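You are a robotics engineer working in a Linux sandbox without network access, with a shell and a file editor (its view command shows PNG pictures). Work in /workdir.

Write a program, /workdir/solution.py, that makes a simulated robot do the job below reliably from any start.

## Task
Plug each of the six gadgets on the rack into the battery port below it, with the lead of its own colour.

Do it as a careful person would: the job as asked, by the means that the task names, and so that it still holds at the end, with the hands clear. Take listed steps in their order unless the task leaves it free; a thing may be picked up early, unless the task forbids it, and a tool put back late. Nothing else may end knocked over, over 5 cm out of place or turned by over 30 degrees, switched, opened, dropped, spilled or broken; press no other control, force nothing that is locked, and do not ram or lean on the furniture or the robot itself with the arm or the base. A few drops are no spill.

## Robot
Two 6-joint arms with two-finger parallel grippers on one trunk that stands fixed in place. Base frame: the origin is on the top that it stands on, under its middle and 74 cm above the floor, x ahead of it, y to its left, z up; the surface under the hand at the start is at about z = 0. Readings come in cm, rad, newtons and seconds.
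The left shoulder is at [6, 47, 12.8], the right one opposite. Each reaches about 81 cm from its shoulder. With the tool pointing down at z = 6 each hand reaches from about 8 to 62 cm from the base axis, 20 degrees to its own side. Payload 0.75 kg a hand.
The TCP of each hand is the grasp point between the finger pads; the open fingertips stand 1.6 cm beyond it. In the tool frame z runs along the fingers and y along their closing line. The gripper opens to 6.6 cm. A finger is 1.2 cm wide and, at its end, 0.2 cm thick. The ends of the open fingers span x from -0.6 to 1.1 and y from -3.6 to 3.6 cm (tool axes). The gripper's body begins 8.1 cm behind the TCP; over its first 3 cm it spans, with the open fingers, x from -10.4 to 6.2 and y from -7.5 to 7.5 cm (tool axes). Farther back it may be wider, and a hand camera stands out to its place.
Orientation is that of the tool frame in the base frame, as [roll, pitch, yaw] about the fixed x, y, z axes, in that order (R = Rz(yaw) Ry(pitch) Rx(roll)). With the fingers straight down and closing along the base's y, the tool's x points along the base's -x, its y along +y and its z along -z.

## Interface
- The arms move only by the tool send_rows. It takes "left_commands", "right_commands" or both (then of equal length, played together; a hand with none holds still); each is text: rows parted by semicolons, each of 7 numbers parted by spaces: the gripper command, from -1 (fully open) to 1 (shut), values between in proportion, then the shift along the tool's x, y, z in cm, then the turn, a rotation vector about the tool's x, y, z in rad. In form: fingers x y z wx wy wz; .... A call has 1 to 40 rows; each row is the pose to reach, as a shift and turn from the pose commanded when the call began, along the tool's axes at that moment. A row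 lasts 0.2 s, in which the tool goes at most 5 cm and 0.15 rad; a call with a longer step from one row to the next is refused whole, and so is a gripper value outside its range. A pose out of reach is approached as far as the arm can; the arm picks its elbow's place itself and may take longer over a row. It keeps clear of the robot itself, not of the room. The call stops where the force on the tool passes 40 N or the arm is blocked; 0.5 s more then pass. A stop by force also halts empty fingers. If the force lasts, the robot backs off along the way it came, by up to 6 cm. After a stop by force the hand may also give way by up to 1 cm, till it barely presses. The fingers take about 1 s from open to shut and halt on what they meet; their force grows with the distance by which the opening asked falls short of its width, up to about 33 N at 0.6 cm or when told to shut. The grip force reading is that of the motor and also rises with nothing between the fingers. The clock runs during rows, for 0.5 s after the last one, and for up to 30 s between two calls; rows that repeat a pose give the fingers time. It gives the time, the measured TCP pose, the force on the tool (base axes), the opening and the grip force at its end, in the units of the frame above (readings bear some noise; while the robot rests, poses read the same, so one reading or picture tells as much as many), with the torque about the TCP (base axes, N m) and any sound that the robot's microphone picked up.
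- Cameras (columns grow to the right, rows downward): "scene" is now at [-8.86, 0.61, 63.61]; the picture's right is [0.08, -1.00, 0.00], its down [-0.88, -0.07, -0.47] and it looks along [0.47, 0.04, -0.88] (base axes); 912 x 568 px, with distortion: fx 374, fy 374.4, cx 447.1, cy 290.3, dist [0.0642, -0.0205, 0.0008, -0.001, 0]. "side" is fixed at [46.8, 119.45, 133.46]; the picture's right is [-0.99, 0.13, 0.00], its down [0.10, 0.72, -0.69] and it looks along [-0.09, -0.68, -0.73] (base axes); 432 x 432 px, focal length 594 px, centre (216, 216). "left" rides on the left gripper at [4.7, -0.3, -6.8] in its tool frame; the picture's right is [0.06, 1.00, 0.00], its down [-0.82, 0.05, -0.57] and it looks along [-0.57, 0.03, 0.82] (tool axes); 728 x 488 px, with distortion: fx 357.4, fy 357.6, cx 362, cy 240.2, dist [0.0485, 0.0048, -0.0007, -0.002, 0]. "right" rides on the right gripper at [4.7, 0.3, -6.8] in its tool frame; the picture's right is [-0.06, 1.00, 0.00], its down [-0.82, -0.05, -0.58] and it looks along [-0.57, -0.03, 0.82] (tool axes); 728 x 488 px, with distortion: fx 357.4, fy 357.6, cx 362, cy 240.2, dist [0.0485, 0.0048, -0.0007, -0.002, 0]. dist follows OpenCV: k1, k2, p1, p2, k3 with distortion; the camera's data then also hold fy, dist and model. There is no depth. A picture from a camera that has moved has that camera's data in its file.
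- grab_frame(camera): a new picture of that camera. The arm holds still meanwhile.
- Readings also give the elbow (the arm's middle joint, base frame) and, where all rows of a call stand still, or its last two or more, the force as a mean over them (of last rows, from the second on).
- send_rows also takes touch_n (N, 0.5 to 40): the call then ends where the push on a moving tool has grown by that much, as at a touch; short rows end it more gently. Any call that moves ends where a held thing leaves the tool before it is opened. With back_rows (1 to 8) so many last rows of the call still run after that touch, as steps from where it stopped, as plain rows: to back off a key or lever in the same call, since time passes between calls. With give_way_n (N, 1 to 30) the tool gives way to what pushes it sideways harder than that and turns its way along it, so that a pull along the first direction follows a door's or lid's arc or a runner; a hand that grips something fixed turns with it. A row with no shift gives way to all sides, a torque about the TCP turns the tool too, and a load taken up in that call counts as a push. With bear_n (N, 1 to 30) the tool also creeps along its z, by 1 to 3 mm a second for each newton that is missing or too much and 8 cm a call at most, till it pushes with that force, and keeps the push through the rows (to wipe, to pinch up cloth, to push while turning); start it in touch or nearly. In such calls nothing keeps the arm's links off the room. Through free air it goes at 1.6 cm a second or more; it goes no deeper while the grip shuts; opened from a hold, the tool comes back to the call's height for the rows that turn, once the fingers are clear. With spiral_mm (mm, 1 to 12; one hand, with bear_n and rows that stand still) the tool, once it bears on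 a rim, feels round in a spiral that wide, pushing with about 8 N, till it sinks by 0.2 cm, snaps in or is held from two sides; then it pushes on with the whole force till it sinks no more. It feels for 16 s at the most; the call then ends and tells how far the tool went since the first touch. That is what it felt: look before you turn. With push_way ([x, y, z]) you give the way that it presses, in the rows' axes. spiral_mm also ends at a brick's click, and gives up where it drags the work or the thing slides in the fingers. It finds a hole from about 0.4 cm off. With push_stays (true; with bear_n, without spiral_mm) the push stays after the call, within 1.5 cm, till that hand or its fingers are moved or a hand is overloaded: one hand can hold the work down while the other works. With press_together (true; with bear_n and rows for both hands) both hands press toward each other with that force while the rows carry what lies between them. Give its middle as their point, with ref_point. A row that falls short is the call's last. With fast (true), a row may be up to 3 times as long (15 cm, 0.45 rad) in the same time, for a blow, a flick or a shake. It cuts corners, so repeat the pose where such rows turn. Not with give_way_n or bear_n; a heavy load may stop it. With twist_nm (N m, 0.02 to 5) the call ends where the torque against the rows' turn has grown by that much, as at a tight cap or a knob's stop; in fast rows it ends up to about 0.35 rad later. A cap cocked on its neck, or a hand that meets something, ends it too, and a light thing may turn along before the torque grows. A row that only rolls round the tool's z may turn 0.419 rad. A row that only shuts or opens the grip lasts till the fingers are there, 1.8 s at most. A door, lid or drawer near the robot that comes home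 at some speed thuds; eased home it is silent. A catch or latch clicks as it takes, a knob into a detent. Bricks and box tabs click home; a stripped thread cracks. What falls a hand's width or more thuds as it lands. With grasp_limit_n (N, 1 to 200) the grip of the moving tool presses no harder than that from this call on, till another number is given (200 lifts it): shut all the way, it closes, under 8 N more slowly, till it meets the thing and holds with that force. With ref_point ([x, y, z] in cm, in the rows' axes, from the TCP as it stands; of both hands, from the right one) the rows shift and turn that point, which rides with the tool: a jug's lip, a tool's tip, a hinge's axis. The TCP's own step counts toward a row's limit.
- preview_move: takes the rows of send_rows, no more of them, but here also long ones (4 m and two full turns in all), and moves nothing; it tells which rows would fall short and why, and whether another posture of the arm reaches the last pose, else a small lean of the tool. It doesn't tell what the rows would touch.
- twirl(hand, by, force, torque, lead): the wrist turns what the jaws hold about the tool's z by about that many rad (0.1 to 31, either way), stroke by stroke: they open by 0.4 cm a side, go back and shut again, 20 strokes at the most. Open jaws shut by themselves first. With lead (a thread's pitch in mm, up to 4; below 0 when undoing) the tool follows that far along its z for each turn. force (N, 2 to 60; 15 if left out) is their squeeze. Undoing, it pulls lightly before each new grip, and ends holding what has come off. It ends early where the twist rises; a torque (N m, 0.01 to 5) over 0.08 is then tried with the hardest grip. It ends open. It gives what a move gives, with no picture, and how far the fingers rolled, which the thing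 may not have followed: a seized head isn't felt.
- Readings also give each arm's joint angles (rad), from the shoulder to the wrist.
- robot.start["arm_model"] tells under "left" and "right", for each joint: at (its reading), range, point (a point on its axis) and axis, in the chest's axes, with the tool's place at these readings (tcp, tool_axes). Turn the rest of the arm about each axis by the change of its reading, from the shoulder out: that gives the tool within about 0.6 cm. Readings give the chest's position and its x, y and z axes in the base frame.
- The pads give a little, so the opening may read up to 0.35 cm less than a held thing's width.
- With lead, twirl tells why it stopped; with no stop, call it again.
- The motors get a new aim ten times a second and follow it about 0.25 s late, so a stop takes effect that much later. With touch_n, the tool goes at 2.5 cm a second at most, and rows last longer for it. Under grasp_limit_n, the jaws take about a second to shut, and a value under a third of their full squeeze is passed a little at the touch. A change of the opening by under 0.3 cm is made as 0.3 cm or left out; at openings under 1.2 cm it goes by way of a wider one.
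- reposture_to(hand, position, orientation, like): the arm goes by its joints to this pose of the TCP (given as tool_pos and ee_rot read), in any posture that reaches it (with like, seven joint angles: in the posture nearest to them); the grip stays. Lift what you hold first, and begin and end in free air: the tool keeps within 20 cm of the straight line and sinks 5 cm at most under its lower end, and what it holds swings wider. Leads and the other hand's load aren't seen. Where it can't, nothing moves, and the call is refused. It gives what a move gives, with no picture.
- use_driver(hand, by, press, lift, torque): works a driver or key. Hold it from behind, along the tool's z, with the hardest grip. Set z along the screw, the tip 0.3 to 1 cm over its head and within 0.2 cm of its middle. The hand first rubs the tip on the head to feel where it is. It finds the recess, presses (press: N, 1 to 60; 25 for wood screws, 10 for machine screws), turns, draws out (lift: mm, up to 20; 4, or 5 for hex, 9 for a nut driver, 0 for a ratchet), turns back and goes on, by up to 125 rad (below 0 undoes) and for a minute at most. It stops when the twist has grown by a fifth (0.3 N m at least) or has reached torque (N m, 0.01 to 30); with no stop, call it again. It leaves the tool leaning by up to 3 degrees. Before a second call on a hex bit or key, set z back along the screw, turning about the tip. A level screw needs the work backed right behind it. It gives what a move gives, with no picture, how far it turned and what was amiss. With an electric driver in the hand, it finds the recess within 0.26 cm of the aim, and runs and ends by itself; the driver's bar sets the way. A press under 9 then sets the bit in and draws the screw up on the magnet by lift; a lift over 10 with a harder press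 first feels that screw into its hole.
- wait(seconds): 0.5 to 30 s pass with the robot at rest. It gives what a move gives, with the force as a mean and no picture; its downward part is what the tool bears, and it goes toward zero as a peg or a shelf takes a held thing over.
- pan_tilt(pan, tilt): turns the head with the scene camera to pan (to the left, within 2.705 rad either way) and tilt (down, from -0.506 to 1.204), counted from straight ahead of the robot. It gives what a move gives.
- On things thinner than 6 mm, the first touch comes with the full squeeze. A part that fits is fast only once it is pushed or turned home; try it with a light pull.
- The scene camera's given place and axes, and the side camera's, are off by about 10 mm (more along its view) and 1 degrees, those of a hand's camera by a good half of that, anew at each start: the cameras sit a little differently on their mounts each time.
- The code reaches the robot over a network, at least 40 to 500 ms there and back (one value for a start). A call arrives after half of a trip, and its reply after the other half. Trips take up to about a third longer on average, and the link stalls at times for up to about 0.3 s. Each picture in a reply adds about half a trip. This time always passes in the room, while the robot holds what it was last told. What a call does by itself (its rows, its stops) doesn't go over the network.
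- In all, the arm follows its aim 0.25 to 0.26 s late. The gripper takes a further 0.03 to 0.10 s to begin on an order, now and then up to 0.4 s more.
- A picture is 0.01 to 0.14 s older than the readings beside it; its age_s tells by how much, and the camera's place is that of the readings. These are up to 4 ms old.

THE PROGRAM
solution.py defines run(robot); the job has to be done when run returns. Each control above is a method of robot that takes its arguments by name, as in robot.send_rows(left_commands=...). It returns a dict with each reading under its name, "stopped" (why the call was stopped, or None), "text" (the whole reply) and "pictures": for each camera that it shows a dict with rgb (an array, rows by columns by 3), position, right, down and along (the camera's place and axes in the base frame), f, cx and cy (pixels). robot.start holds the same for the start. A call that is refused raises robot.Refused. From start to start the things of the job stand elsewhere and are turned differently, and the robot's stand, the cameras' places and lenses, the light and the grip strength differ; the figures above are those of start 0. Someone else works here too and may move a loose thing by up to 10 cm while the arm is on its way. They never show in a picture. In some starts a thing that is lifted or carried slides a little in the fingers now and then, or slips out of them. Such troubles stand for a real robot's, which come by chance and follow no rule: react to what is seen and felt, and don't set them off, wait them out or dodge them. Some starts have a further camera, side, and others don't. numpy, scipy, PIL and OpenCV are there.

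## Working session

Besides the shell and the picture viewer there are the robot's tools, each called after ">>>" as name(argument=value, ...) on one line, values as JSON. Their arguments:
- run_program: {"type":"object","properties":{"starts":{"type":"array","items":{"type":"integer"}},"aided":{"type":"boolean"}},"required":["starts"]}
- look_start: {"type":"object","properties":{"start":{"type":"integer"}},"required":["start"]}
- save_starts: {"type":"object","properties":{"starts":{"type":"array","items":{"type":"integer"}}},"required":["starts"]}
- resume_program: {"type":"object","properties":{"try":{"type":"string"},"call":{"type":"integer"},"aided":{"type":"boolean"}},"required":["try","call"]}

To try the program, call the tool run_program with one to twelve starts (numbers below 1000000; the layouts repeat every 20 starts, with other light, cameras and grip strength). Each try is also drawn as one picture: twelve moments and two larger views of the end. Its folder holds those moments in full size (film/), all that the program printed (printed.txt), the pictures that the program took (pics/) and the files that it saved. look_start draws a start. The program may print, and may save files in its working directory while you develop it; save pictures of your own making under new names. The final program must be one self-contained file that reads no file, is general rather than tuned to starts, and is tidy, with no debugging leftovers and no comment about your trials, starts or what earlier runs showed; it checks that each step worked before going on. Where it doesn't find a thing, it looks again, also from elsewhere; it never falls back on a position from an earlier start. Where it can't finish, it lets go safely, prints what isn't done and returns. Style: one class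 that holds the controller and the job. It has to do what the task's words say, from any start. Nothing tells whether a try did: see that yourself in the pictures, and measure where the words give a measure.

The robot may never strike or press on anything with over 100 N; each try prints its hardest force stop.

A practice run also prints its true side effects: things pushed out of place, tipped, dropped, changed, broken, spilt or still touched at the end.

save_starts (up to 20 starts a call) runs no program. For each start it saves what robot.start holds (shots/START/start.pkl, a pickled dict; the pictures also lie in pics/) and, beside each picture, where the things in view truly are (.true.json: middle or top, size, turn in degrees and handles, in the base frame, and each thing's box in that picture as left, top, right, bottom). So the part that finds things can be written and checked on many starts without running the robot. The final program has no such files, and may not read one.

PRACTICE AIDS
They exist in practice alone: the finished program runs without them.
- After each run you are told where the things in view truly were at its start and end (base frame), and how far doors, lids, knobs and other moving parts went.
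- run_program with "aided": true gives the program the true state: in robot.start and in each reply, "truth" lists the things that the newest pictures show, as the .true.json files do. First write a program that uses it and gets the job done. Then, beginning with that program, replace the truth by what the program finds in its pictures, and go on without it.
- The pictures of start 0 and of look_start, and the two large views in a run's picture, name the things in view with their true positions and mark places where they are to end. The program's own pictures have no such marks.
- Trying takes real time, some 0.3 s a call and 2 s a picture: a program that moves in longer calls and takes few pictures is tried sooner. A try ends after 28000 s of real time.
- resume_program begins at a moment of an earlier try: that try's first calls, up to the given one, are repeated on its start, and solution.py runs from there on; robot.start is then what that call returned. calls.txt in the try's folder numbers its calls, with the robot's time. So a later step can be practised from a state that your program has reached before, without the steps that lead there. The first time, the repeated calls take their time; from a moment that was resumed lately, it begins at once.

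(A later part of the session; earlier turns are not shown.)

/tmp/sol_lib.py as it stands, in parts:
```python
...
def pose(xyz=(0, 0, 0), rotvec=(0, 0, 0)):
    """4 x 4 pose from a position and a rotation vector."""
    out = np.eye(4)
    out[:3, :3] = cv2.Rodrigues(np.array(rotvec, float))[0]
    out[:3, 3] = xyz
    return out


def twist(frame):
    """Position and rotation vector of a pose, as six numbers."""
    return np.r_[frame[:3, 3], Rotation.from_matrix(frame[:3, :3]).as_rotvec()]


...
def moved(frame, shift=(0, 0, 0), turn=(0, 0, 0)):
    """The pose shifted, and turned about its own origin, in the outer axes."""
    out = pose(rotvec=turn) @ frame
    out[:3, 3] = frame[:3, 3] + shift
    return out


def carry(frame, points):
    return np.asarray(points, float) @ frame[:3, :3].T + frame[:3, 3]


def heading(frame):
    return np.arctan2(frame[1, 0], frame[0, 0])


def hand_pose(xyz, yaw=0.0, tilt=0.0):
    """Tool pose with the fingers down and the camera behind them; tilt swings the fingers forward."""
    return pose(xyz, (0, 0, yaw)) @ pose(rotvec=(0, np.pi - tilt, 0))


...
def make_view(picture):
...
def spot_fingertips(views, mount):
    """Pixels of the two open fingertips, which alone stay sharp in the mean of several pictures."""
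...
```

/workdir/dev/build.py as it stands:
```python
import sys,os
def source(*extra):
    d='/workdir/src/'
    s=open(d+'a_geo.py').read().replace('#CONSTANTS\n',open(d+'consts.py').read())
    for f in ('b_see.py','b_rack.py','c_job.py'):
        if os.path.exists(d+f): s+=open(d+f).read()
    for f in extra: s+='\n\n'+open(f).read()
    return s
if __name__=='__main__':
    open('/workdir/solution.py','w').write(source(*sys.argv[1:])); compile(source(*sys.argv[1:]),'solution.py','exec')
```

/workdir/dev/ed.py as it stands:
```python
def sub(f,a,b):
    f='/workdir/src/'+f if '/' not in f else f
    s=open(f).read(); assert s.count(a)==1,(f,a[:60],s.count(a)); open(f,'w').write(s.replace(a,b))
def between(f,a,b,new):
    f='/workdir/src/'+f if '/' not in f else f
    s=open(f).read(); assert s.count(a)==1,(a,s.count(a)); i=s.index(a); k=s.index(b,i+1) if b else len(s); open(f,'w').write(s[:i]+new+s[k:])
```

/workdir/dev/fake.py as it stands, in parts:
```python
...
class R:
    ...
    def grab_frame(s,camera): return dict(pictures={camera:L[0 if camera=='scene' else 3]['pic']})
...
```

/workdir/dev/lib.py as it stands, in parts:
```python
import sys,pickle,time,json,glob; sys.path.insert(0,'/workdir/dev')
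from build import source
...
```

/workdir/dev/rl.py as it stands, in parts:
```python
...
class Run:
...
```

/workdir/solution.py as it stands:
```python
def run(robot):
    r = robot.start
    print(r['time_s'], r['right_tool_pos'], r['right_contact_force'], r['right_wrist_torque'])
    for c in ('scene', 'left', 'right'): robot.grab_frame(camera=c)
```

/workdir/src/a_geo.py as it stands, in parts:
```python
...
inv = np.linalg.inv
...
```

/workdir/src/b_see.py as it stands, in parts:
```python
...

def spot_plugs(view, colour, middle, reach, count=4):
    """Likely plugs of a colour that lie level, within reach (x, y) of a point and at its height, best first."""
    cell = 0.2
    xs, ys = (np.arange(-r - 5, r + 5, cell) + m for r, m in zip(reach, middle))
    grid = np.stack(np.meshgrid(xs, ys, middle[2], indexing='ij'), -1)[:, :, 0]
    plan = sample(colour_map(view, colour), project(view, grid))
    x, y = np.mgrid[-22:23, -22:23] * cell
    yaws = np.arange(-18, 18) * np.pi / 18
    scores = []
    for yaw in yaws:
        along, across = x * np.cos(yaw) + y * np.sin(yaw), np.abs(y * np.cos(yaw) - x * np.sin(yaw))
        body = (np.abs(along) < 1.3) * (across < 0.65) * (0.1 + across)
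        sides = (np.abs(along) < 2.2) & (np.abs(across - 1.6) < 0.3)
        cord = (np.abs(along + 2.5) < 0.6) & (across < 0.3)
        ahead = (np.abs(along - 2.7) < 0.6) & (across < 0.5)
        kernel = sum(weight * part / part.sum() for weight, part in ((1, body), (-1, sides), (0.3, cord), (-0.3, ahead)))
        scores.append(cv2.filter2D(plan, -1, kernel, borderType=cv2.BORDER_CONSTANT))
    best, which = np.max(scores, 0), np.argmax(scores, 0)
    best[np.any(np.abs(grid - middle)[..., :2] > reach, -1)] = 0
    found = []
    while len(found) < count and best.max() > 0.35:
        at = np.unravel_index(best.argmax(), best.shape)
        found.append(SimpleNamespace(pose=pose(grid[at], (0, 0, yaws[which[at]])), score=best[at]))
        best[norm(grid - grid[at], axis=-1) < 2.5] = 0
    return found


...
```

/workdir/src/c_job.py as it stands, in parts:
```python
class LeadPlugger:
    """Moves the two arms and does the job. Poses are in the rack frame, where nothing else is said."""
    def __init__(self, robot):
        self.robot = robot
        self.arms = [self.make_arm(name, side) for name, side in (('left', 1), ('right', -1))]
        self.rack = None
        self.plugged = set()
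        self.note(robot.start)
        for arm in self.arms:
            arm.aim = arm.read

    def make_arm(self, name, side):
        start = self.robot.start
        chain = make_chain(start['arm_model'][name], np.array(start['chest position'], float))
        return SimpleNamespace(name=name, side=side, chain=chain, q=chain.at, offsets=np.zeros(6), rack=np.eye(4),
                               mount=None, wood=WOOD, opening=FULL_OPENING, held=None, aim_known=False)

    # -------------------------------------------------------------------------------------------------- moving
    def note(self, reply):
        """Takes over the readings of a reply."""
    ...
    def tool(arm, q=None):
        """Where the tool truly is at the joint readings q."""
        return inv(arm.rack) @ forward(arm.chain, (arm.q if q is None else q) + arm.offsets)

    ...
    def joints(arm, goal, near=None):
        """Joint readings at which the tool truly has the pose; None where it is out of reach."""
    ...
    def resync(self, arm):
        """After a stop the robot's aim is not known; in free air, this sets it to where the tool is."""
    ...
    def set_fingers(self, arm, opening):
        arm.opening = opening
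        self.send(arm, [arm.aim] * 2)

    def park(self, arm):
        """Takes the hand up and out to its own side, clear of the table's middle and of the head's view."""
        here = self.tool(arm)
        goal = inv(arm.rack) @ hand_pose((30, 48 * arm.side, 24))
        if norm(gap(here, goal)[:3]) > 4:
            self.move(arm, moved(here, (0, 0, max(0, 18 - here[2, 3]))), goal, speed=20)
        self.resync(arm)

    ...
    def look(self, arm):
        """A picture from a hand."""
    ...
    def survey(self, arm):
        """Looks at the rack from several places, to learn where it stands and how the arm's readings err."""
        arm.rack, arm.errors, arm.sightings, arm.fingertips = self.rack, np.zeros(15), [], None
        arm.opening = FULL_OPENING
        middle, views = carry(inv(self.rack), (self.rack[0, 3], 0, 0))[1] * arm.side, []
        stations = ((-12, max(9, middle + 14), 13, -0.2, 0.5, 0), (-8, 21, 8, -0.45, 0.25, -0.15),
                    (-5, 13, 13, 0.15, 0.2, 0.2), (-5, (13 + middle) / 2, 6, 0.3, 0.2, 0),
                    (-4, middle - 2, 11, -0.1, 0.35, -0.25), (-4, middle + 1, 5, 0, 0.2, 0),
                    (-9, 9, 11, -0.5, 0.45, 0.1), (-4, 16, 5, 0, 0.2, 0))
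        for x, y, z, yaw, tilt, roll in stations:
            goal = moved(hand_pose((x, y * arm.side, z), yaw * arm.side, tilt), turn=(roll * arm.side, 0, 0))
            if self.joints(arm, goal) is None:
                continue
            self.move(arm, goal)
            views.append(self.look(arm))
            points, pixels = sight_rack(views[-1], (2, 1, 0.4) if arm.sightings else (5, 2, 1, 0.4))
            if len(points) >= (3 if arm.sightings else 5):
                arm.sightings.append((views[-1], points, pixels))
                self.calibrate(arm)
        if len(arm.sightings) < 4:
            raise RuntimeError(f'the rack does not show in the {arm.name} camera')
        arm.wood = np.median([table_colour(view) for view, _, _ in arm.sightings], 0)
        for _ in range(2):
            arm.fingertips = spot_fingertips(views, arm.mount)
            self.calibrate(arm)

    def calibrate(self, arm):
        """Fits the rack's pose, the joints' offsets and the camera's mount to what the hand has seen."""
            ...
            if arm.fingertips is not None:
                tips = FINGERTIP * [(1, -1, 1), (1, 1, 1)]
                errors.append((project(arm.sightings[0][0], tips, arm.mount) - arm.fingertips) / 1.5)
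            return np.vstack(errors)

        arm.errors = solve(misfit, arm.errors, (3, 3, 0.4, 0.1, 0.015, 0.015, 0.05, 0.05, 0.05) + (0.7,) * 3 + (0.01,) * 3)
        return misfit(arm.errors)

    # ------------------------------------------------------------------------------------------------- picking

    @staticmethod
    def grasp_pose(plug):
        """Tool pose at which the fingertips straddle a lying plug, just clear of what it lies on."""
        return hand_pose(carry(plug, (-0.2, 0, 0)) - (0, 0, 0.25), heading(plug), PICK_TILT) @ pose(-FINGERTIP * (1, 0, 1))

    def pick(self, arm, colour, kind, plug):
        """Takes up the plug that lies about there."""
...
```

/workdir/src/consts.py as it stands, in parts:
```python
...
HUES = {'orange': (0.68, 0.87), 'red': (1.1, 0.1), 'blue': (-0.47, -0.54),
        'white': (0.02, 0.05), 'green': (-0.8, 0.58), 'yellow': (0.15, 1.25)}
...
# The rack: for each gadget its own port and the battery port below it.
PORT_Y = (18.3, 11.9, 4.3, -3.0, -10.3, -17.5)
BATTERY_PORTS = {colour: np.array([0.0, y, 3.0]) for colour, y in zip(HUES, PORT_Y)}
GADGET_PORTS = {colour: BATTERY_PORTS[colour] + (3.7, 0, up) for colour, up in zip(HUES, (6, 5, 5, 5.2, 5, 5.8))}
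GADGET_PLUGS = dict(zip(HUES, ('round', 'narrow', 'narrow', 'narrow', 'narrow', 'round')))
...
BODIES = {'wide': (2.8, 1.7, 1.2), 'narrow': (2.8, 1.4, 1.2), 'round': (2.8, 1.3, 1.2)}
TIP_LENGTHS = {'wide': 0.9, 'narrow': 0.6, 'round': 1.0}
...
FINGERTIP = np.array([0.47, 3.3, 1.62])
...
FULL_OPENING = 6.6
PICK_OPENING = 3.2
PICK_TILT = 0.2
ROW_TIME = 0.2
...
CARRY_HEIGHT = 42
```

View /tmp/m.png

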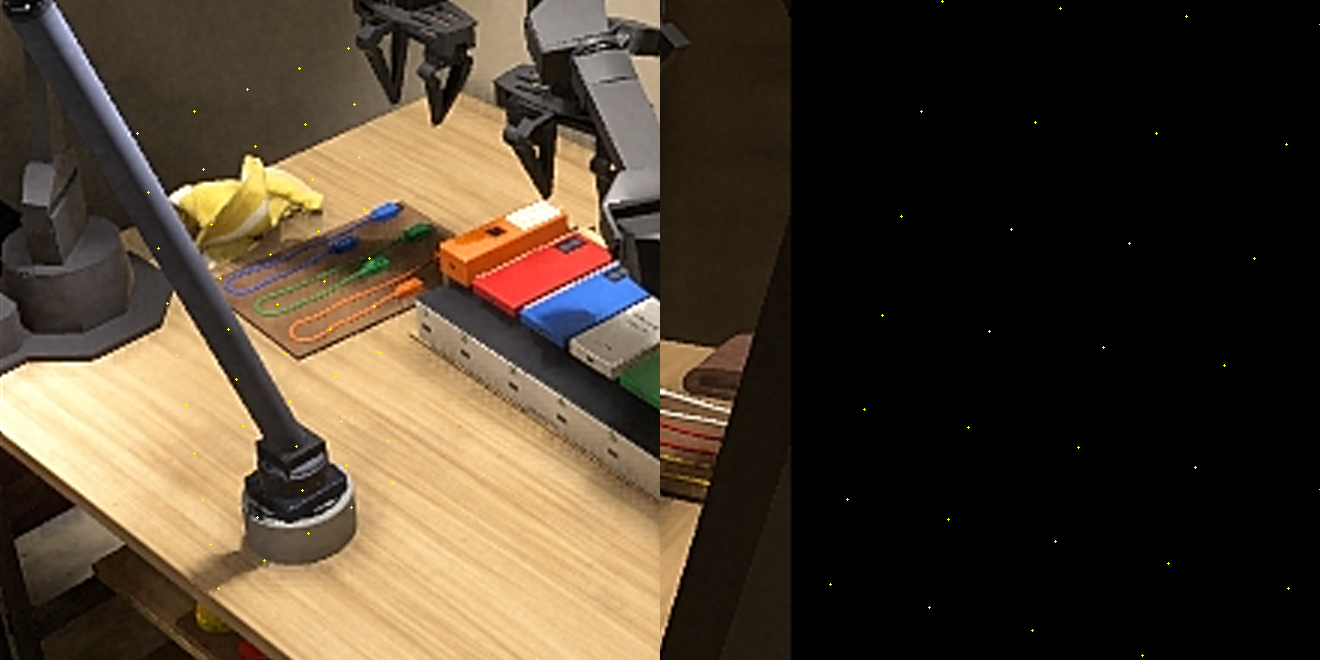

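```bash
cd /workdir && cat > /tmp/e.py <<'E'
import sys; sys.path.insert(0,'/workdir/dev')
from ed import *
sub('b_see.py',"""    best[np.any(np.abs(grid - middle)[..., :2] > reach, -1)] = 0
""","""    best[np.any(np.abs(grid - middle)[..., :2] > reach, -1)] = 0
    sights = view.pose[:3, 3] - grid
    for rise in (0, 4, 8):
        passing = grid + sights * rise / sights[..., 2:]
        best[(passing[..., 0] > -3.5) & (np.abs(passing[..., 1]) < RACK_HALF_WIDTH - 2)] = 0
""")
sub('b_see.py','''within reach (x, y) of a point and at its height, best first."""''','''within reach (x, y) of a point and off the rack, best first."""''')
sub('consts.py',"PORT_Y = (","RACK_HALF_WIDTH = 23\nPORT_Y = (")
sub('consts.py',"PICK_OPENING = 3.2\n","PAD_GIVE = 0.115\n")
sub('c_job.py',"        self.plugged = set()\n","        self.plugged = set()\n        self.expected = {}\n        self.troubles = RuntimeError, robot.Refused\n")
between('c_job.py',"    # ------------------------------------------------------------------------------------------------- picking",None,'''    def prepare(self):
        """Clears the head's view and gives its picture; surveys the rack at first, and again if it has moved."""
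        for arm in self.arms:
            self.park(arm)
        view = self.overview()
        ends = [(0, RACK_HALF_WIDTH, 0), (0, -RACK_HALF_WIDTH, 0)]
        if self.rack is None or np.abs(carry(view.rack, ends) - carry(self.rack, ends)).max() > 0.6:
            self.rack = view.rack
            for arm in self.arms:
                arm.surveyed = False
        for arm in self.arms:
            if not arm.surveyed:
                self.survey(arm)
                self.park(arm)
        return view

    # ------------------------------------------------------------------------------------------------- picking

    @staticmethod
    def candidates(view, colour):
        """Poses at which the head's picture may show a loose plug; of equally likely ones, the farthest first."""
        found = spot_plugs(view, colour, (-2, 0, 1), (32, 62), 4)
        found.sort(key=lambda one: -one.score - 0.03 * one.pose[0, 3])
        return [one.pose for one in found]

    @staticmethod
    def grasp_pose(plug):
        """Tool pose at which the fingertips straddle a lying plug; beside the rack, the hand leans away from it."""
        x, y, z = carry(plug, (-0.2, 0, 0))
        lean = np.interp(abs(y) - RACK_HALF_WIDTH, (-1, 0, 3, 4, 6.5, 8), (0, 0.22, 0.22, 0.15, 0.15, 0)) * (x > -2)
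        hand = hand_pose((x, y, z - 0.15 + lean), heading(plug), PICK_TILT)
        return moved(hand, turn=(-lean * np.sign(y), 0, 0)) @ pose(-FINGERTIP * (1, 0, 1))

    def reaches(self, arm, *points):
        """Whether the hand can hold a level plug at all of these points."""
        return all(self.joints(arm, self.grasp_pose(pose(point))) is not None for point in points)

    def serves(self, arm, colour):
        """Whether the hand can work at both ports of a gadget and on the table before them."""
        beyond = np.array([0, -arm.side, 0])
        return self.reaches(arm, BATTERY_PORTS[colour] + beyond, GADGET_PORTS[colour] + beyond,
                            BATTERY_PORTS[colour] + LOOSE_END + 3 * beyond)

    def fetch(self, colour, kind):
        """Finds a plug and takes it up; gives the arm that holds it."""
        expected = self.expected.pop((colour, kind), None)
        for guess in self.candidates(self.prepare(), colour) if expected is None else [expected]:
            able = [arm for arm in self.arms if self.reaches(arm, guess[:3, 3])]
            if not able:
                continue
            arm = max(able, key=lambda arm: (self.serves(arm, colour),
                                             carry(self.rack, BATTERY_PORTS[colour])[1] * arm.side))
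            self.park(self.other(arm))
            view, plug = self.hover(arm, colour, kind, guess)
            if plug is not None:
                self.pick(arm, colour, kind, plug, view)
                return arm
        raise RuntimeError('it is not to be seen')

    def hover(self, arm, colour, kind, guess):
        """Looks down on a place. Gives the picture, and the pose of the plug if it lies there."""
        arm.opening = FULL_OPENING
        goal = hand_pose((*guess[:2, 3], 12.5), 0, -0.1) @ pose((1.5, 0, 0))
        self.move(arm, moved(goal, (0, 0, 3)), goal)
        self.resync(arm)
        view, fits = self.look(arm), []
        for found in spot_plugs(view, colour, (*guess[:2, 3], rest_height(guess)), (12, 12)):
            plug, share = fit_plug([view], colour, BODIES[kind], found.pose, LYING_SPREAD)
            rival = 0.6
            if kind == 'wide':
                rival = max(rival, fit_plug([view], colour, BODIES[GADGET_PLUGS[colour]], found.pose, LYING_SPREAD)[1])
            if share > rival:
                fits.append((share, plug))
        return view, max(fits, key=lambda fit: fit[0], default=(0, None))[1]

    def pick(self, arm, colour, kind, plug, view):
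        """Takes up the plug that the view shows, after a second look from close by."""
        arm.opening = BODIES[kind][1] + 1.3
        self.move(arm, *(self.grasp_pose(plug) @ pose((0, 0, -back)) for back in (6, 2)), speed=8)
        plug, share = fit_plug([view, self.look(arm)], colour, BODIES[kind], plug, LYING_SPREAD)
        if share < 0.6:
            raise RuntimeError('it has moved')
        self.move(arm, moved(self.grasp_pose(plug), (0, 0, 0.5)), speed=4)
        self.move(arm, self.grasp_pose(plug), speed=2)
        self.set_fingers(arm, 0)
        x, _, z = carry(inv(self.tool(arm)), plug[:3, 3])
        axis = self.tool(arm)[:3, :3].T @ plug[:3, 0]
        arm.held = SimpleNamespace(colour=colour, kind=kind, pose=pose((x, 0, z), (0, np.arctan2(-axis[2], axis[0]), 0)))
        if abs(arm.width + PAD_GIVE - BODIES[kind][1]) > 0.13:
            raise RuntimeError(f'the fingers shut to {arm.width} cm on it')
        self.move(arm, self.tool(arm) @ pose((0, 0, -3)), speed=6)
        self.check_held(arm)

    def check_held(self, arm):
        """Measures how the plug sits in the fingers."""
        held, view = arm.held, self.look(arm)
        view.pose = arm.mount
        seen, share = fit_plug([view], held.colour, BODIES[held.kind], held.pose, HELD_SPREAD)
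        if share > 0.5:
            held.pose = seen

    def let_go(self, arm):
        """Opens the fingers a little and takes them up and away."""
        if arm.held:
            self.set_fingers(arm, 2.8)
            arm.held = None
        here = self.tool(arm)
        if here[2, 3] < 14:
            self.move(arm, here @ pose((-0.3, 0, -2)), here @ pose((-0.3, 0, here[2, 3] - 16)), speed=10)

    # ------------------------------------------------------------------------------------------------ carrying

    def holding(self, arm, xyz):
        """Tool pose that puts the held plug level at a point, facing the rack."""
        return pose(xyz) @ inv(arm.held.pose)

    def bring(self, arm, xyz):
        """Lifts the lead clear by its wide plug and lays it out behind the point to which that plug goes."""
        x, y, _ = carry(self.tool(arm), arm.held.pose[:3, 3])
        self.move(arm, self.tool(arm) @ pose((0, 0, -7)), self.holding(arm, (x - 5, y, CARRY_HEIGHT)),
                  speed=12, calm=True)
        corner = min(x - 5, xyz[0]), y, CARRY_HEIGHT
        x, y, z = xyz
        self.move(arm, self.holding(arm, corner), self.holding(arm, (x, y - 2.5, CARRY_HEIGHT)), speed=12, calm=True)
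        self.move(arm, *(self.holding(arm, point) for point in (
            (x, y - 2.5, 31), (x - 6, y - 2.5, 23), (x - 7, y + 1.5, 10), (x - 5, y + 1.5, z + 1.5), xyz)),
            speed=9, calm=True)

    def hand_over(self, arm):
        """Lays the held lead down where the other hand reaches it too, as near to its ports as may be."""
        colour, other = arm.held.colour, self.other(arm)
        spots = [np.array([-6, y, 0.9]) for y in np.arange(-25, 25)
                 if self.reaches(arm, (-6, y - 2 * arm.side, 1)) and self.reaches(other, (-6, y + 2 * arm.side, 1))]
        if not spots:
            raise RuntimeError('no place before the rack is in reach of both hands')
        spot = min(spots, key=lambda spot: abs(spot[1] - BATTERY_PORTS[colour][1]))
        self.bring(arm, spot)
        self.let_go(arm)
        self.expected[colour, 'wide'] = pose(spot)

    # ------------------------------------------------------------------------------------------------ plugging

    def insert(self, arm, port):
        """Sets the held plug into the mouth of the port and pushes, harder and harder, till it snaps in."""
        kind = arm.held.kind
        nose, play = BODIES[kind][0] / 2 + TIP_LENGTHS[kind], 0 if kind == 'wide' else GADGET_PLAY

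        def tip():
            return carry(self.tool(arm) @ arm.held.pose, (nose, 0, 0)) - port

        def at(depth, aside):
            return self.holding(arm, port + (depth - nose, *aside))

        for aside in SEARCH:
            self.check_held(arm)
            for depth in (-1, -0.6, -0.35):
                self.move(arm, at(depth, aside), speed=3)
            pushes = [(2, 0), (4, 1)] + [(force, 0) for force in (8, 12, 16, 20, 24, 28)]
            for force, wiggle in pushes:
                goal = at(0.2, aside) if force < 8 else at(TIP_LENGTHS[kind], (tip()[1:] + aside) / 2)
                self.press(arm, goal, force, wiggle)
                snapped = 'snap' in self.reply.get('heard', '')
                if snapped or force >= 16 and tip()[0] < 0.25 + play:
                    break
            self.press(arm, self.tool(arm), 0)
            if snapped:
                return
            self.move(arm, at(-2.2, aside), speed=3)
        raise RuntimeError('it does not go in')

    def connect(self, colour, kind):
        """Plugs in one end of a lead."""
        arm = self.fetch(colour, kind)
        if kind == 'wide':
            if not self.serves(arm, colour):
                self.hand_over(arm)
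                arm = self.fetch(colour, kind)
            port = BATTERY_PORTS[colour]
            self.bring(arm, port - (4.5, 0, 0))
            self.expected[colour, GADGET_PLUGS[colour]] = pose(port + LOOSE_END)
        else:
            port = GADGET_PORTS[colour]
            self.move(arm, moved(self.tool(arm), (0, 0, 5)), self.holding(arm, port - (9, 0, -1)),
                      self.holding(arm, port - (4.5, 0, 0)), speed=8)
        self.insert(arm, port)
        self.plugged.add((colour, kind))
        self.let_go(arm)

    def recover(self):
        """After a step has failed, puts down what a hand holds and takes both hands up."""
        for arm in self.arms:
            if arm.held and arm.width > 0.8:
                x, y, z = carry(self.tool(arm), arm.held.pose[:3, 3])
                if z > 2.2:
                    self.move(arm, self.holding(arm, (min(x, -8), y, z)), self.holding(arm, (-10, y - 3, 1.5)), speed=8)
            self.let_go(arm)
            self.resync(arm)

    def plan(self):
        """The ends in their order.

        A plugged lead sags to the right, so the work goes from right to left. Leads that have to change over to the
        left hand do so first, while the table's middle is free.
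        """
        view, (left, right) = self.prepare(), self.arms
        early = [(colour, 'wide') for colour in HUES if not self.serves(right, colour)
                 and not self.reaches(left, *(guess[:3, 3] for guess in self.candidates(view, colour)[:1]))]
        return early + [(colour, kind) for colour in reversed(HUES) for kind in ('wide', GADGET_PLUGS[colour])]

    def run(self):
        try:
            self.note(self.robot.pan_tilt(pan=0, tilt=1.0))
            for colour, kind in self.plan():
                for _ in range(3):
                    if (colour, kind) in self.plugged or kind != 'wide' and (colour, 'wide') not in self.plugged:
                        break
                    try:
                        self.connect(colour, kind)
                    except self.troubles as trouble:
                        print(f'{colour} {kind} plug: {trouble}')
                        self.recover()
            for arm in self.arms:
                self.park(arm)
        except self.troubles as trouble:
            print(f'Cannot go on: {trouble}')
        missing = [f'{colour} {kind} plug' for colour in HUES for kind in ('wide', GADGET_PLUGS[colour])
                   if (colour, kind) not in self.plugged]
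        print('Not plugged in: ' + ', '.join(missing) if missing else 'All six gadgets are plugged in.')
''')
sub('c_job.py',"held=None, aim_known=False)\n","held=None, aim_known=False, surveyed=False)\n\n    def other(self, arm):\n        return self.arms[arm.side > 0]\n")
sub('c_job.py',"""            arm.fingertips = spot_fingertips(views, arm.mount)
            self.calibrate(arm)
""","""            arm.fingertips = spot_fingertips(views, arm.mount)
            self.calibrate(arm)
        arm.surveyed = True
""")
sub('b_see.py',"def spot_plugs(",'''def rest_height(plug):
    """Height at which a plug is likely to lie: on a mat beside the rack, or else on the bare table."""
    return 1.2 if abs(plug[1, 3]) > RACK_HALF_WIDTH + 1 else 0.6


def spot_plugs(''')
open('/workdir/src/consts.py','a').write('''# Where the loose plug of a lead that is laid out comes to lie, counted from its battery port.
LOOSE_END = np.array([-12.7, -3, -2.4])
# How far a gadget gives way before it bears a push, and the places (y, z) around a port at which a plug is tried.
GADGET_PLAY = 0.2
SEARCH = ((0, 0), (0, 0.2), (0, -0.2), (0.3, 0), (-0.3, 0))
# How far a plug's pose may be from its first guess, on the table and in the fingers.
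LYING_SPREAD = (1, 1, 0.15, 0.02, 0.02, 0.3)
HELD_SPREAD = (0.3, 0.1, 0.1, 0.005, 0.05, 0.01)
''')
E
python3 /tmp/e.py && cat > dev/hooks.py <<'E'
import pickle, time, traceback
np.set_printoptions(precision=2, suppress=True, linewidth=200)
LOG = []
_print = print
def print(*a):
    LOG.append(dict(t='print', text=' '.join(map(str, a)))); _print(round(J.reply['time_s']), ' '.join(map(str, a))[:130])
_fit_plug = fit_plug
def fit_plug(views, colour, size, start, spread, *a, **k):
    r = _fit_plug(views, colour, size, start, spread, *a, **k)
    LOG.append(dict(t='fit', views=[(v.idx, v.pose, v.wood) for v in views], colour=colour, size=size, start=start, spread=spread, pose=r[0], share=r[1], by=traceback.extract_stack()[-2].name))
    return r
class Logged(LeadPlugger):
    n = 0
    truth = {}
    def grab(self, camera):
        r = self.robot.grab_frame(camera=camera); v = make_view(r['pictures'][camera]); self.n += 1; v.idx = self.n
        self.truth = {t['name']: t for t in r.get('truth', [])}
        LOG.append(dict(t='pic', idx=self.n, cam=camera, pic={k: x for k, x in r['pictures'][camera].items() if k != 'rgb'}, truth=self.truth, time=self.reply['time_s'],
                        tools={a.name: self.tool(a) for a in self.arms}, q={a.name: a.q for a in self.arms}, width={a.name: a.width for a in self.arms}))
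        return v
    def send(self, arm, aims, **o):
        q0, a0 = arm.q, arm.aim
        try: return super().send(arm, aims, **o)
        finally:
            LOG.append(dict(t='send', arm=arm.name, q0=q0, q=arm.q, aim0=a0, aims=aims[-4:], known=arm.aim_known, tool=self.tool(arm), o=o, held=arm.held and arm.held.pose,
                            by=[f.name for f in traceback.extract_stack() if f.name not in ('send', 'move', 'press', 'set_fingers')][-1],
                            reply={k: x for k, x in self.reply.items() if k not in ('pictures', 'truth')}))
    def move(self, arm, *goals, **o):
        r = super().move(arm, *goals, **o)
        LOG[-1]['goal'] = goals[-1]
        return r
    def press(self, arm, goal, force, *a, **k):
        try: return super().press(arm, goal, force, *a, **k)
        finally: LOG[-1]['force'] = force; LOG[-1]['goal'] = goal
    def overview(self, *a):
        v = super().overview(*a); LOG.append(dict(t='over', idx=v.idx, pose=v.pose, rack=v.rack, wood=v.wood)); return v
    def connect(self, colour, kind):
        LOG.append(dict(t='step', colour=colour, kind=kind, time=self.reply['time_s'])); return super().connect(colour, kind)
    def survey(self, arm):
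        super().survey(arm)
        e = self.calibrate(arm)
        LOG.append(dict(t='cal', arm=arm.name, rack=arm.rack, offsets=arm.offsets, mount=arm.mount, chain=arm.chain, wood=arm.wood, scene=self.rack, tips=arm.fingertips, given_mount=arm.given_mount,
                        rms=e.std() * 1.5, errors=arm.errors, sightings=[(v.idx, v.q, p, u) for v, p, u in arm.sightings]))
    def save(self):
        pickle.dump(LOG, open('log.pkl', 'wb'))
E
cat > dev/full.py <<'E'
def run(robot):
    global J
    J = Logged(robot)
    try: J.run()
    finally: J.save()
E
python3 dev/build.py dev/hooks.py dev/full.py && python3 - <<'E'
import sys; sys.path.insert(0,'/workdir/dev')
from rl import *
st=pickle.load(open('shots/0/start.pkl','rb'))
class R: start=st; Refused=KeyError
J=LeadPlugger(R())
print(J.arms[0].chain.limits.T)
for x,y,a in ((35,0,0),(36,-12,.06),(26,7.5,0),(24,-6,-.06),(36,-7,0),(29,-10,-.09),(36,-3.5,0)):
    J.rack=pose((x,y,0),(0,0,a))
    for arm in J.arms: arm.rack=J.rack
    print(x,y,[''.join(arm.name[0] for arm in J.arms if J.serves(arm,c)) for c in HUES],[yy for yy in range(-25,25) if J.reaches(J.arms[0],(-6,yy-2,1)) and J.reaches(J.arms[1],(-6,yy+2,1))])
for s in range(4):
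    R_=Run(f'007_start{s}'); v=R_.view(1); J.grab=lambda c:v; v=J.overview(); t=time.time()
    print(s,{c:[twist(p)[:2].round().tolist() for p in J.candidates(v,c)] for c in HUES},time.time()-t)
E
```

```text
[[-3.05 -1.82  0.03 -3.05 -1.83 -3.05]
 [ 3.05  1.22  3.11  3.05  2.2   3.05]]
35 0 ['l', 'l', 'l', 'r', 'r', 'r'] [-6, -5, -4, -3, -2, -1, 0, 1, 2, 3, 4, 5, 6]
36 -12 ['l', 'lr', 'r', 'r', 'r', 'r'] [7, 8, 9, 10, 11, 12, 13, 14, 15, 16, 17, 18]
26 7.5 ['l', 'l', 'l', 'lr', 'lr', 'r'] [-16, -15, -14, -13, -12, -11, -10, -9, -8, -7, -6, -5, -4, -3, -2, -1, 0]
24 -6 ['l', 'l', 'lr', 'r', 'r', 'r'] [-3, -2, -1, 0, 1, 2, 3, 4, 5, 6, 7, 8, 9, 10, 11, 12, 13, 14]
36 -7 ['l', 'l', 'r', 'r', 'r', 'r'] [2, 3, 4, 5, 6, 7, 8, 9, 10, 11, 12]
29 -10 ['l', 'lr', 'r', 'r', 'r', 'r'] [2, 3, 4, 5, 6, 7, 8, 9, 10, 11, 12, 13, 14, 15, 16]
36 -3.5 ['l', 'l', 'l', 'r', 'r', 'r'] [-2, -1, 0, 1, 2, 3, 4, 5, 6, 7, 8, 9]
0 {'orange': [[10.0, 29.0], [3.0, 26.0], [8.0, 28.0], [0.0, 26.0]], 'red': [[14.0, -35.0], [7.0, -38.0], [12.0, -35.0], [4.0, -38.0]], 'blue': [[10.0, 41.0], [3.0, 38.0], [8.0, 41.0], [0.0, 38.0]], 'white': [[15.0, -41.0], [7.0, -44.0], [-33.0, 48.0], [-31.0, 47.0]], 'green': [[10.0, 35.0], [3.0, 32.0], [8.0, 34.0], [0.0, 32.0]], 'yellow': [[14.0, -29.0], [6.0, -32.0], [5.0, 50.0], [-4.0, 52.0]]} 2.9803287982940674
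1 {'orange': [[8.0, 31.0], [-0.0, 29.0], [5.0, 31.0], [-3.0, 29.0]], 'red': [[9.0, -33.0], [1.0, -37.0], [6.0, -33.0], [-1.0, -36.0]], 'blue': [[10.0, 43.0], [2.0, 41.0], [7.0, 43.0], [-1.0, 41.0]], 'white': [[9.0, -40.0], [1.0, -43.0], [-22.0, 45.0], [-28.0, 47.0]], 'green': [[9.0, 37.0], [1.0, 35.0], [6.0, 37.0], [-2.0, 35.0]], 'yellow': [[8.0, -27.0], [1.0, -30.0], [5.0, 52.0], [-4.0, 54.0]]} 3.0358543395996094
2 {'orange': [[15.0, 31.0], [7.0, 28.0], [12.0, 31.0], [5.0, 29.0]], 'red': [[8.0, -34.0], [-0.0, -36.0], [5.0, -34.0], [-3.0, -35.0]], 'blue': [[15.0, 43.0], [7.0, 41.0], [12.0, 43.0], [5.0, 40.0]], 'white': [[7.0, -41.0], [-1.0, -42.0], [5.0, -40.0], [-26.0, 62.0]], 'green': [[15.0, 37.0], [7.0, 35.0], [13.0, 37.0], [5.0, 34.0]], 'yellow': [[9.0, -28.0], [10.0, 51.0], [1.0, -30.0], [-4.0, 51.0]]} 3.0022847652435303
3 {'orange': [[11.0, 30.0], [4.0, 27.0], [9.0, 30.0], [1.0, 27.0]], 'red': [[12.0, -35.0], [5.0, -37.0], [10.0, -34.0], [2.0, -36.0]], 'blue': [[11.0, 43.0], [3.0, 39.0], [8.0, 42.0], [1.0, 39.0]], 'white': [[12.0, -41.0], [4.0, -43.0], [-25.0, 46.0], [-34.0, 40.0]], 'green': [[11.0, 37.0], [4.0, 33.0], [9.0, 36.0], [1.0, 33.0]], 'yellow': [[13.0, -29.0], [5.0, -31.0], [7.0, 52.0], [-4.0, 50.0]]} 2.968463182449341
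```

```bash
cd /workdir && sed -i 's/best\[norm(grid - grid\[at\], axis=-1) < 2.5\] = 0/best[norm(grid - grid[at], axis=-1) < 3.5] = 0/' src/b_see.py && python3 dev/build.py dev/hooks.py dev/full.py
```

```text
(no output)
```

>>> run_program(starts=[0,2,11,18], aided=true)

```text
start 0: the program ran to its end; ended at 651 s after 365 calls; force stops 0; side effects: none; picture: runs/009_start0/film.png
truly, at the start (base frame, cm): orange lead middle [32.2, 26.7, 0.9]; orange wide plug middle [45.9, 27.8, 1.2], turned -90.0 degrees; orange round plug middle [38.4, 25.0, 1.2], turned -90.0 degrees; red lead middle [34.2, -36.7, 0.9]; red wide plug middle [47.9, -35.6, 1.2], turned -90.0 degrees; red narrow plug middle [40.2, -38.4, 1.2], turned -90.0 degrees; blue lead middle [32.2, 38.9, 0.9]; blue wide plug middle [46.0, 40.0, 1.2], turned -90.0 degrees; blue narrow plug middle [38.2, 37.2, 1.2], turned -90.0 degrees; white lead middle [34.2, -42.7, 0.9]; white wide plug middle [47.9, -41.7, 1.2], turned -90.0 degrees; white narrow plug middle [40.2, -44.5, 1.2], turned -90.0 degrees; green lead middle [32.2, 32.9, 0.9]; green wide plug middle [46.0, 33.9, 1.2], turned -90.0 degrees; green narrow plug middle [38.2, 31.1, 1.2], turned -90.0 degrees; yellow lead middle [34.2, -30.6, 0.9]
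truly, at the end (base frame, cm): orange lead middle [27.9, 15.2, 4.2]; orange wide plug middle [34.5, 18.0, 3.0], turned -93.0 degrees; orange round plug middle [38.3, 17.8, 8.8], turned -92.0 degrees; red lead middle [27.5, 9.1, 3.8]; red wide plug middle [34.3, 11.6, 3.0], turned -94.0 degrees; red narrow plug middle [38.0, 11.5, 7.9], turned -91.0 degrees; blue lead middle [27.4, 1.4, 3.8]; blue wide plug middle [34.1, 4.0, 3.0], turned -93.0 degrees; blue narrow plug middle [37.8, 3.8, 7.9], turned -91.0 degrees; white lead middle [27.2, -5.9, 4.2]; white wide plug middle [33.8, -3.3, 3.0], turned -94.0 degrees; white narrow plug middle [37.6, -3.5, 8.1], turned -91.0 degrees; green lead middle [27.1, -13.5, 3.7]; green wide plug middle [33.6, -10.6, 3.0], turned -93.0 degrees; green narrow plug middle [37.3, -10.8, 7.9], turned -91.0 degrees; yellow lead middle [26.8, -20.8, 4.1]
651 All six gadgets are plugged in.

start 2: the program ran to its end; ended at 593 s after 337 calls; force stops 1, the hardest at 40 N; side effects: charge red lead b is still touched; picture: runs/009_start2/film.png
truly, at the start (base frame, cm): orange lead middle [33.8, 17.7, 0.9]; orange wide plug middle [47.4, 19.7, 1.2], turned -86.0 degrees; orange round plug middle [40.1, 16.4, 1.2], turned -86.0 degrees; red lead middle [31.2, -46.0, 0.9]; red wide plug middle [45.0, -45.8, 1.2], turned -94.0 degrees; red narrow plug middle [37.1, -48.1, 1.2], turned -94.0 degrees; blue lead middle [33.0, 29.9, 0.9]; blue wide plug middle [46.6, 31.8, 1.2], turned -86.0 degrees; blue narrow plug middle [39.1, 28.5, 1.2], turned -86.0 degrees; white lead middle [30.8, -52.0, 0.9]; white wide plug middle [44.6, -51.9, 1.2], turned -94.0 degrees; white narrow plug middle [36.7, -54.2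, 1.2], turned -94.0 degrees; green lead middle [33.4, 23.8, 0.9]; green wide plug middle [47.0, 25.8, 1.2], turned -86.0 degrees; green narrow plug middle [39.5, 22.5, 1.2], turned -86.0 degrees; yellow lead middle [31.7, -39.9, 0.9]
truly, at the end (base frame, cm): orange lead middle [33.8, 17.7, 0.9]; orange wide plug middle [47.4, 19.7, 1.2], turned -86.0 degrees; orange round plug middle [40.1, 16.4, 1.2], turned -86.0 degrees; red lead middle [20.4, -1.5, 0.9]; red wide plug middle [33.1, -0.5, 3.0], turned -87.0 degrees; red narrow plug middle [26.4, -2.7, 3.8], turned -80.0 degrees; blue lead middle [27.3, -11.2, 3.6]; blue wide plug middle [33.6, -8.0, 3.0], turned -88.0 degrees; blue narrow plug middle [37.3, -7.8, 7.9], turned -85.0 degrees; white lead middle [27.9, -18.9, 4.0]; white wide plug middle [34.1, -15.3, 3.0], turned -89.0 degrees; white narrow plug middle [37.8, -15.3, 8.1], turned -83.0 degrees; green lead middle [28.2, -25.6, 3.7]; green wide plug middle [34.6, -22.6, 3.0], turned -88.0 degrees; green narrow plug middle [38.3, -22.4, 7.9], turned -85.0 degrees; yellow lead middle [28.8, -33.3, 4.3]
590 red narrow plug: the left arm stopped: stopped in row 4 (left hand): the arm was blocked; the commanded pose is now the measured o
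593 Cannot go on: the left arm stopped: stopped in row 13 (left hand): the force on the tool passed its limit at 40 N (the readings ar
593 Not plugged in: orange wide plug, orange round plug, red narrow plug

start 11: the program ran to its end; ended at 172 s after 86 calls; force stops 1, the hardest at 40 N; side effects: charge red lead a is still touched; picture: runs/009_start11/film.png
truly, at the start (base frame, cm): orange lead middle [26.1, 24.1, 0.9]; orange wide plug middle [39.9, 24.0, 1.2], turned -95.0 degrees; orange round plug middle [32.1, 21.9, 1.2], turned -95.0 degrees; red lead middle [29.8, -41.0, 0.9]; red wide plug middle [43.5, -39.7, 1.2], turned -89.0 degrees; red narrow plug middle [35.8, -42.7, 1.2], turned -89.0 degrees; blue lead middle [27.1, 36.3, 0.9]; blue wide plug middle [40.9, 36.2, 1.2], turned -95.0 degrees; blue narrow plug middle [33.0, 34.0, 1.2], turned -95.0 degrees; white lead middle [29.9, -47.1, 0.9]; white wide plug middle [43.6, -45.8, 1.2], turned -89.0 degrees; white narrow plug middle [35.9, -48.8, 1.2], turned -89.0 degrees; green lead middle [26.6, 30.3, 0.9]; green wide plug middle [40.4, 30.1, 1.2], turned -95.0 degrees; green narrow plug middle [32.5, 28.0, 1.2], turned -95.0 degrees; yellow lead middle [29.7, -35.0, 0.9]
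truly, at the end (base frame, cm): orange lead middle [26.1, 24.1, 0.9]; orange wide plug middle [39.9, 24.0, 1.2], turned -95.0 degrees; orange round plug middle [32.1, 21.9, 1.2], turned -95.0 degrees; red lead middle [10.5, 9.3, 0.8]; red wide plug middle [24.4, 6.6, 3.2], turned -96.0 degrees; red narrow plug middle [12.2, 2.5, 0.6], turned -123.0 degrees; blue lead middle [27.1, 36.3, 0.9]; blue wide plug middle [40.9, 36.2, 1.2], turned -95.0 degrees; blue narrow plug middle [33.0, 34.0, 1.2], turned -95.0 degrees; white lead middle [29.9, -47.1, 0.9]; white wide plug middle [43.6, -45.8, 1.2], turned -89.0 degrees; white narrow plug middle [35.9, -48.8, 1.2], turned -89.0 degrees; green lead middle [26.6, 30.3, 0.9]; green wide plug middle [40.4, 30.1, 1.2], turned -95.0 degrees; green narrow plug middle [32.5, 28.0, 1.2], turned -95.0 degrees; yellow lead middle [29.7, -35.0, 0.9]
73 red wide plug: it has moved
171 red wide plug: the left arm stopped: stopped in row 4 (left hand): the arm was blocked; the commanded pose is now the measured one
172 Cannot go on: the left arm stopped: stopped in row 5 (left hand): the force on the tool passed its limit at 40 N (the readings are
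172 Not plugged in: orange wide plug, orange round plug, red wide plug, red narrow plug, blue wide plug, blue narrow plug, white wide

start 18: the program ran to its end; ended at 648 s after 387 calls; force stops 0; side effects: none; picture: runs/009_start18/film.png
truly, at the start (base frame, cm): orange lead middle [34.2, 27.8, 0.9]; orange wide plug middle [48.0, 28.0, 1.2], turned -94.0 degrees; orange round plug middle [40.2, 25.7, 1.2], turned -94.0 degrees; red lead middle [32.4, -36.5, 0.9]; red wide plug middle [46.0, -34.5, 1.2], turned -86.0 degrees; red narrow plug middle [38.5, -37.8, 1.2], turned -86.0 degrees; blue lead middle [34.9, 40.0, 0.9]; blue wide plug middle [48.7, 40.2, 1.2], turned -94.0 degrees; blue narrow plug middle [40.8, 37.9, 1.2], turned -94.0 degrees; white lead middle [32.8, -42.5, 0.9]; white wide plug middle [46.4, -40.5, 1.2], turned -86.0 degrees; white narrow plug middle [38.9, -43.9, 1.2], turned -86.0 degrees; green lead middle [34.6, 34.0, 0.9]; green wide plug middle [48.3, 34.1, 1.2], turned -94.0 degrees; green narrow plug middle [40.5, 31.8, 1.2], turned -94.0 degrees; yellow lead middle [32.0, -30.4, 0.9]
truly, at the end (base frame, cm): orange lead middle [34.2, 27.8, 0.9]; orange wide plug middle [48.0, 28.0, 1.2], turned -94.0 degrees; orange round plug middle [40.2, 25.7, 1.2], turned -94.0 degrees; red lead middle [28.0, 6.3, 3.6]; red wide plug middle [34.5, 9.3, 3.0], turned -92.0 degrees; red narrow plug middle [38.3, 9.2, 7.9], turned -89.0 degrees; blue lead middle [28.5, -1.7, 3.5]; blue wide plug middle [34.6, 1.6, 3.0], turned -90.0 degrees; blue narrow plug middle [38.3, 1.6, 7.9], turned -89.0 degrees; white lead middle [28.2, -8.7, 4.1]; white wide plug middle [34.7, -5.6, 3.0], turned -92.0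 degrees; white narrow plug middle [38.4, -5.7, 8.1], turned -87.0 degrees; green lead middle [28.4, -16.0, 3.5]; green wide plug middle [34.7, -12.9, 3.0], turned -91.0 degrees; green narrow plug middle [38.4, -12.9, 7.9], turned -89.0 degrees; yellow lead middle [28.3, -23.1, 4.1]
594 orange wide plug: the rack does not show in the left camera
618 orange wide plug: the rack does not show in the left camera
642 orange wide plug: the rack does not show in the left camera
648 Not plugged in: orange wide plug, orange round plug
```

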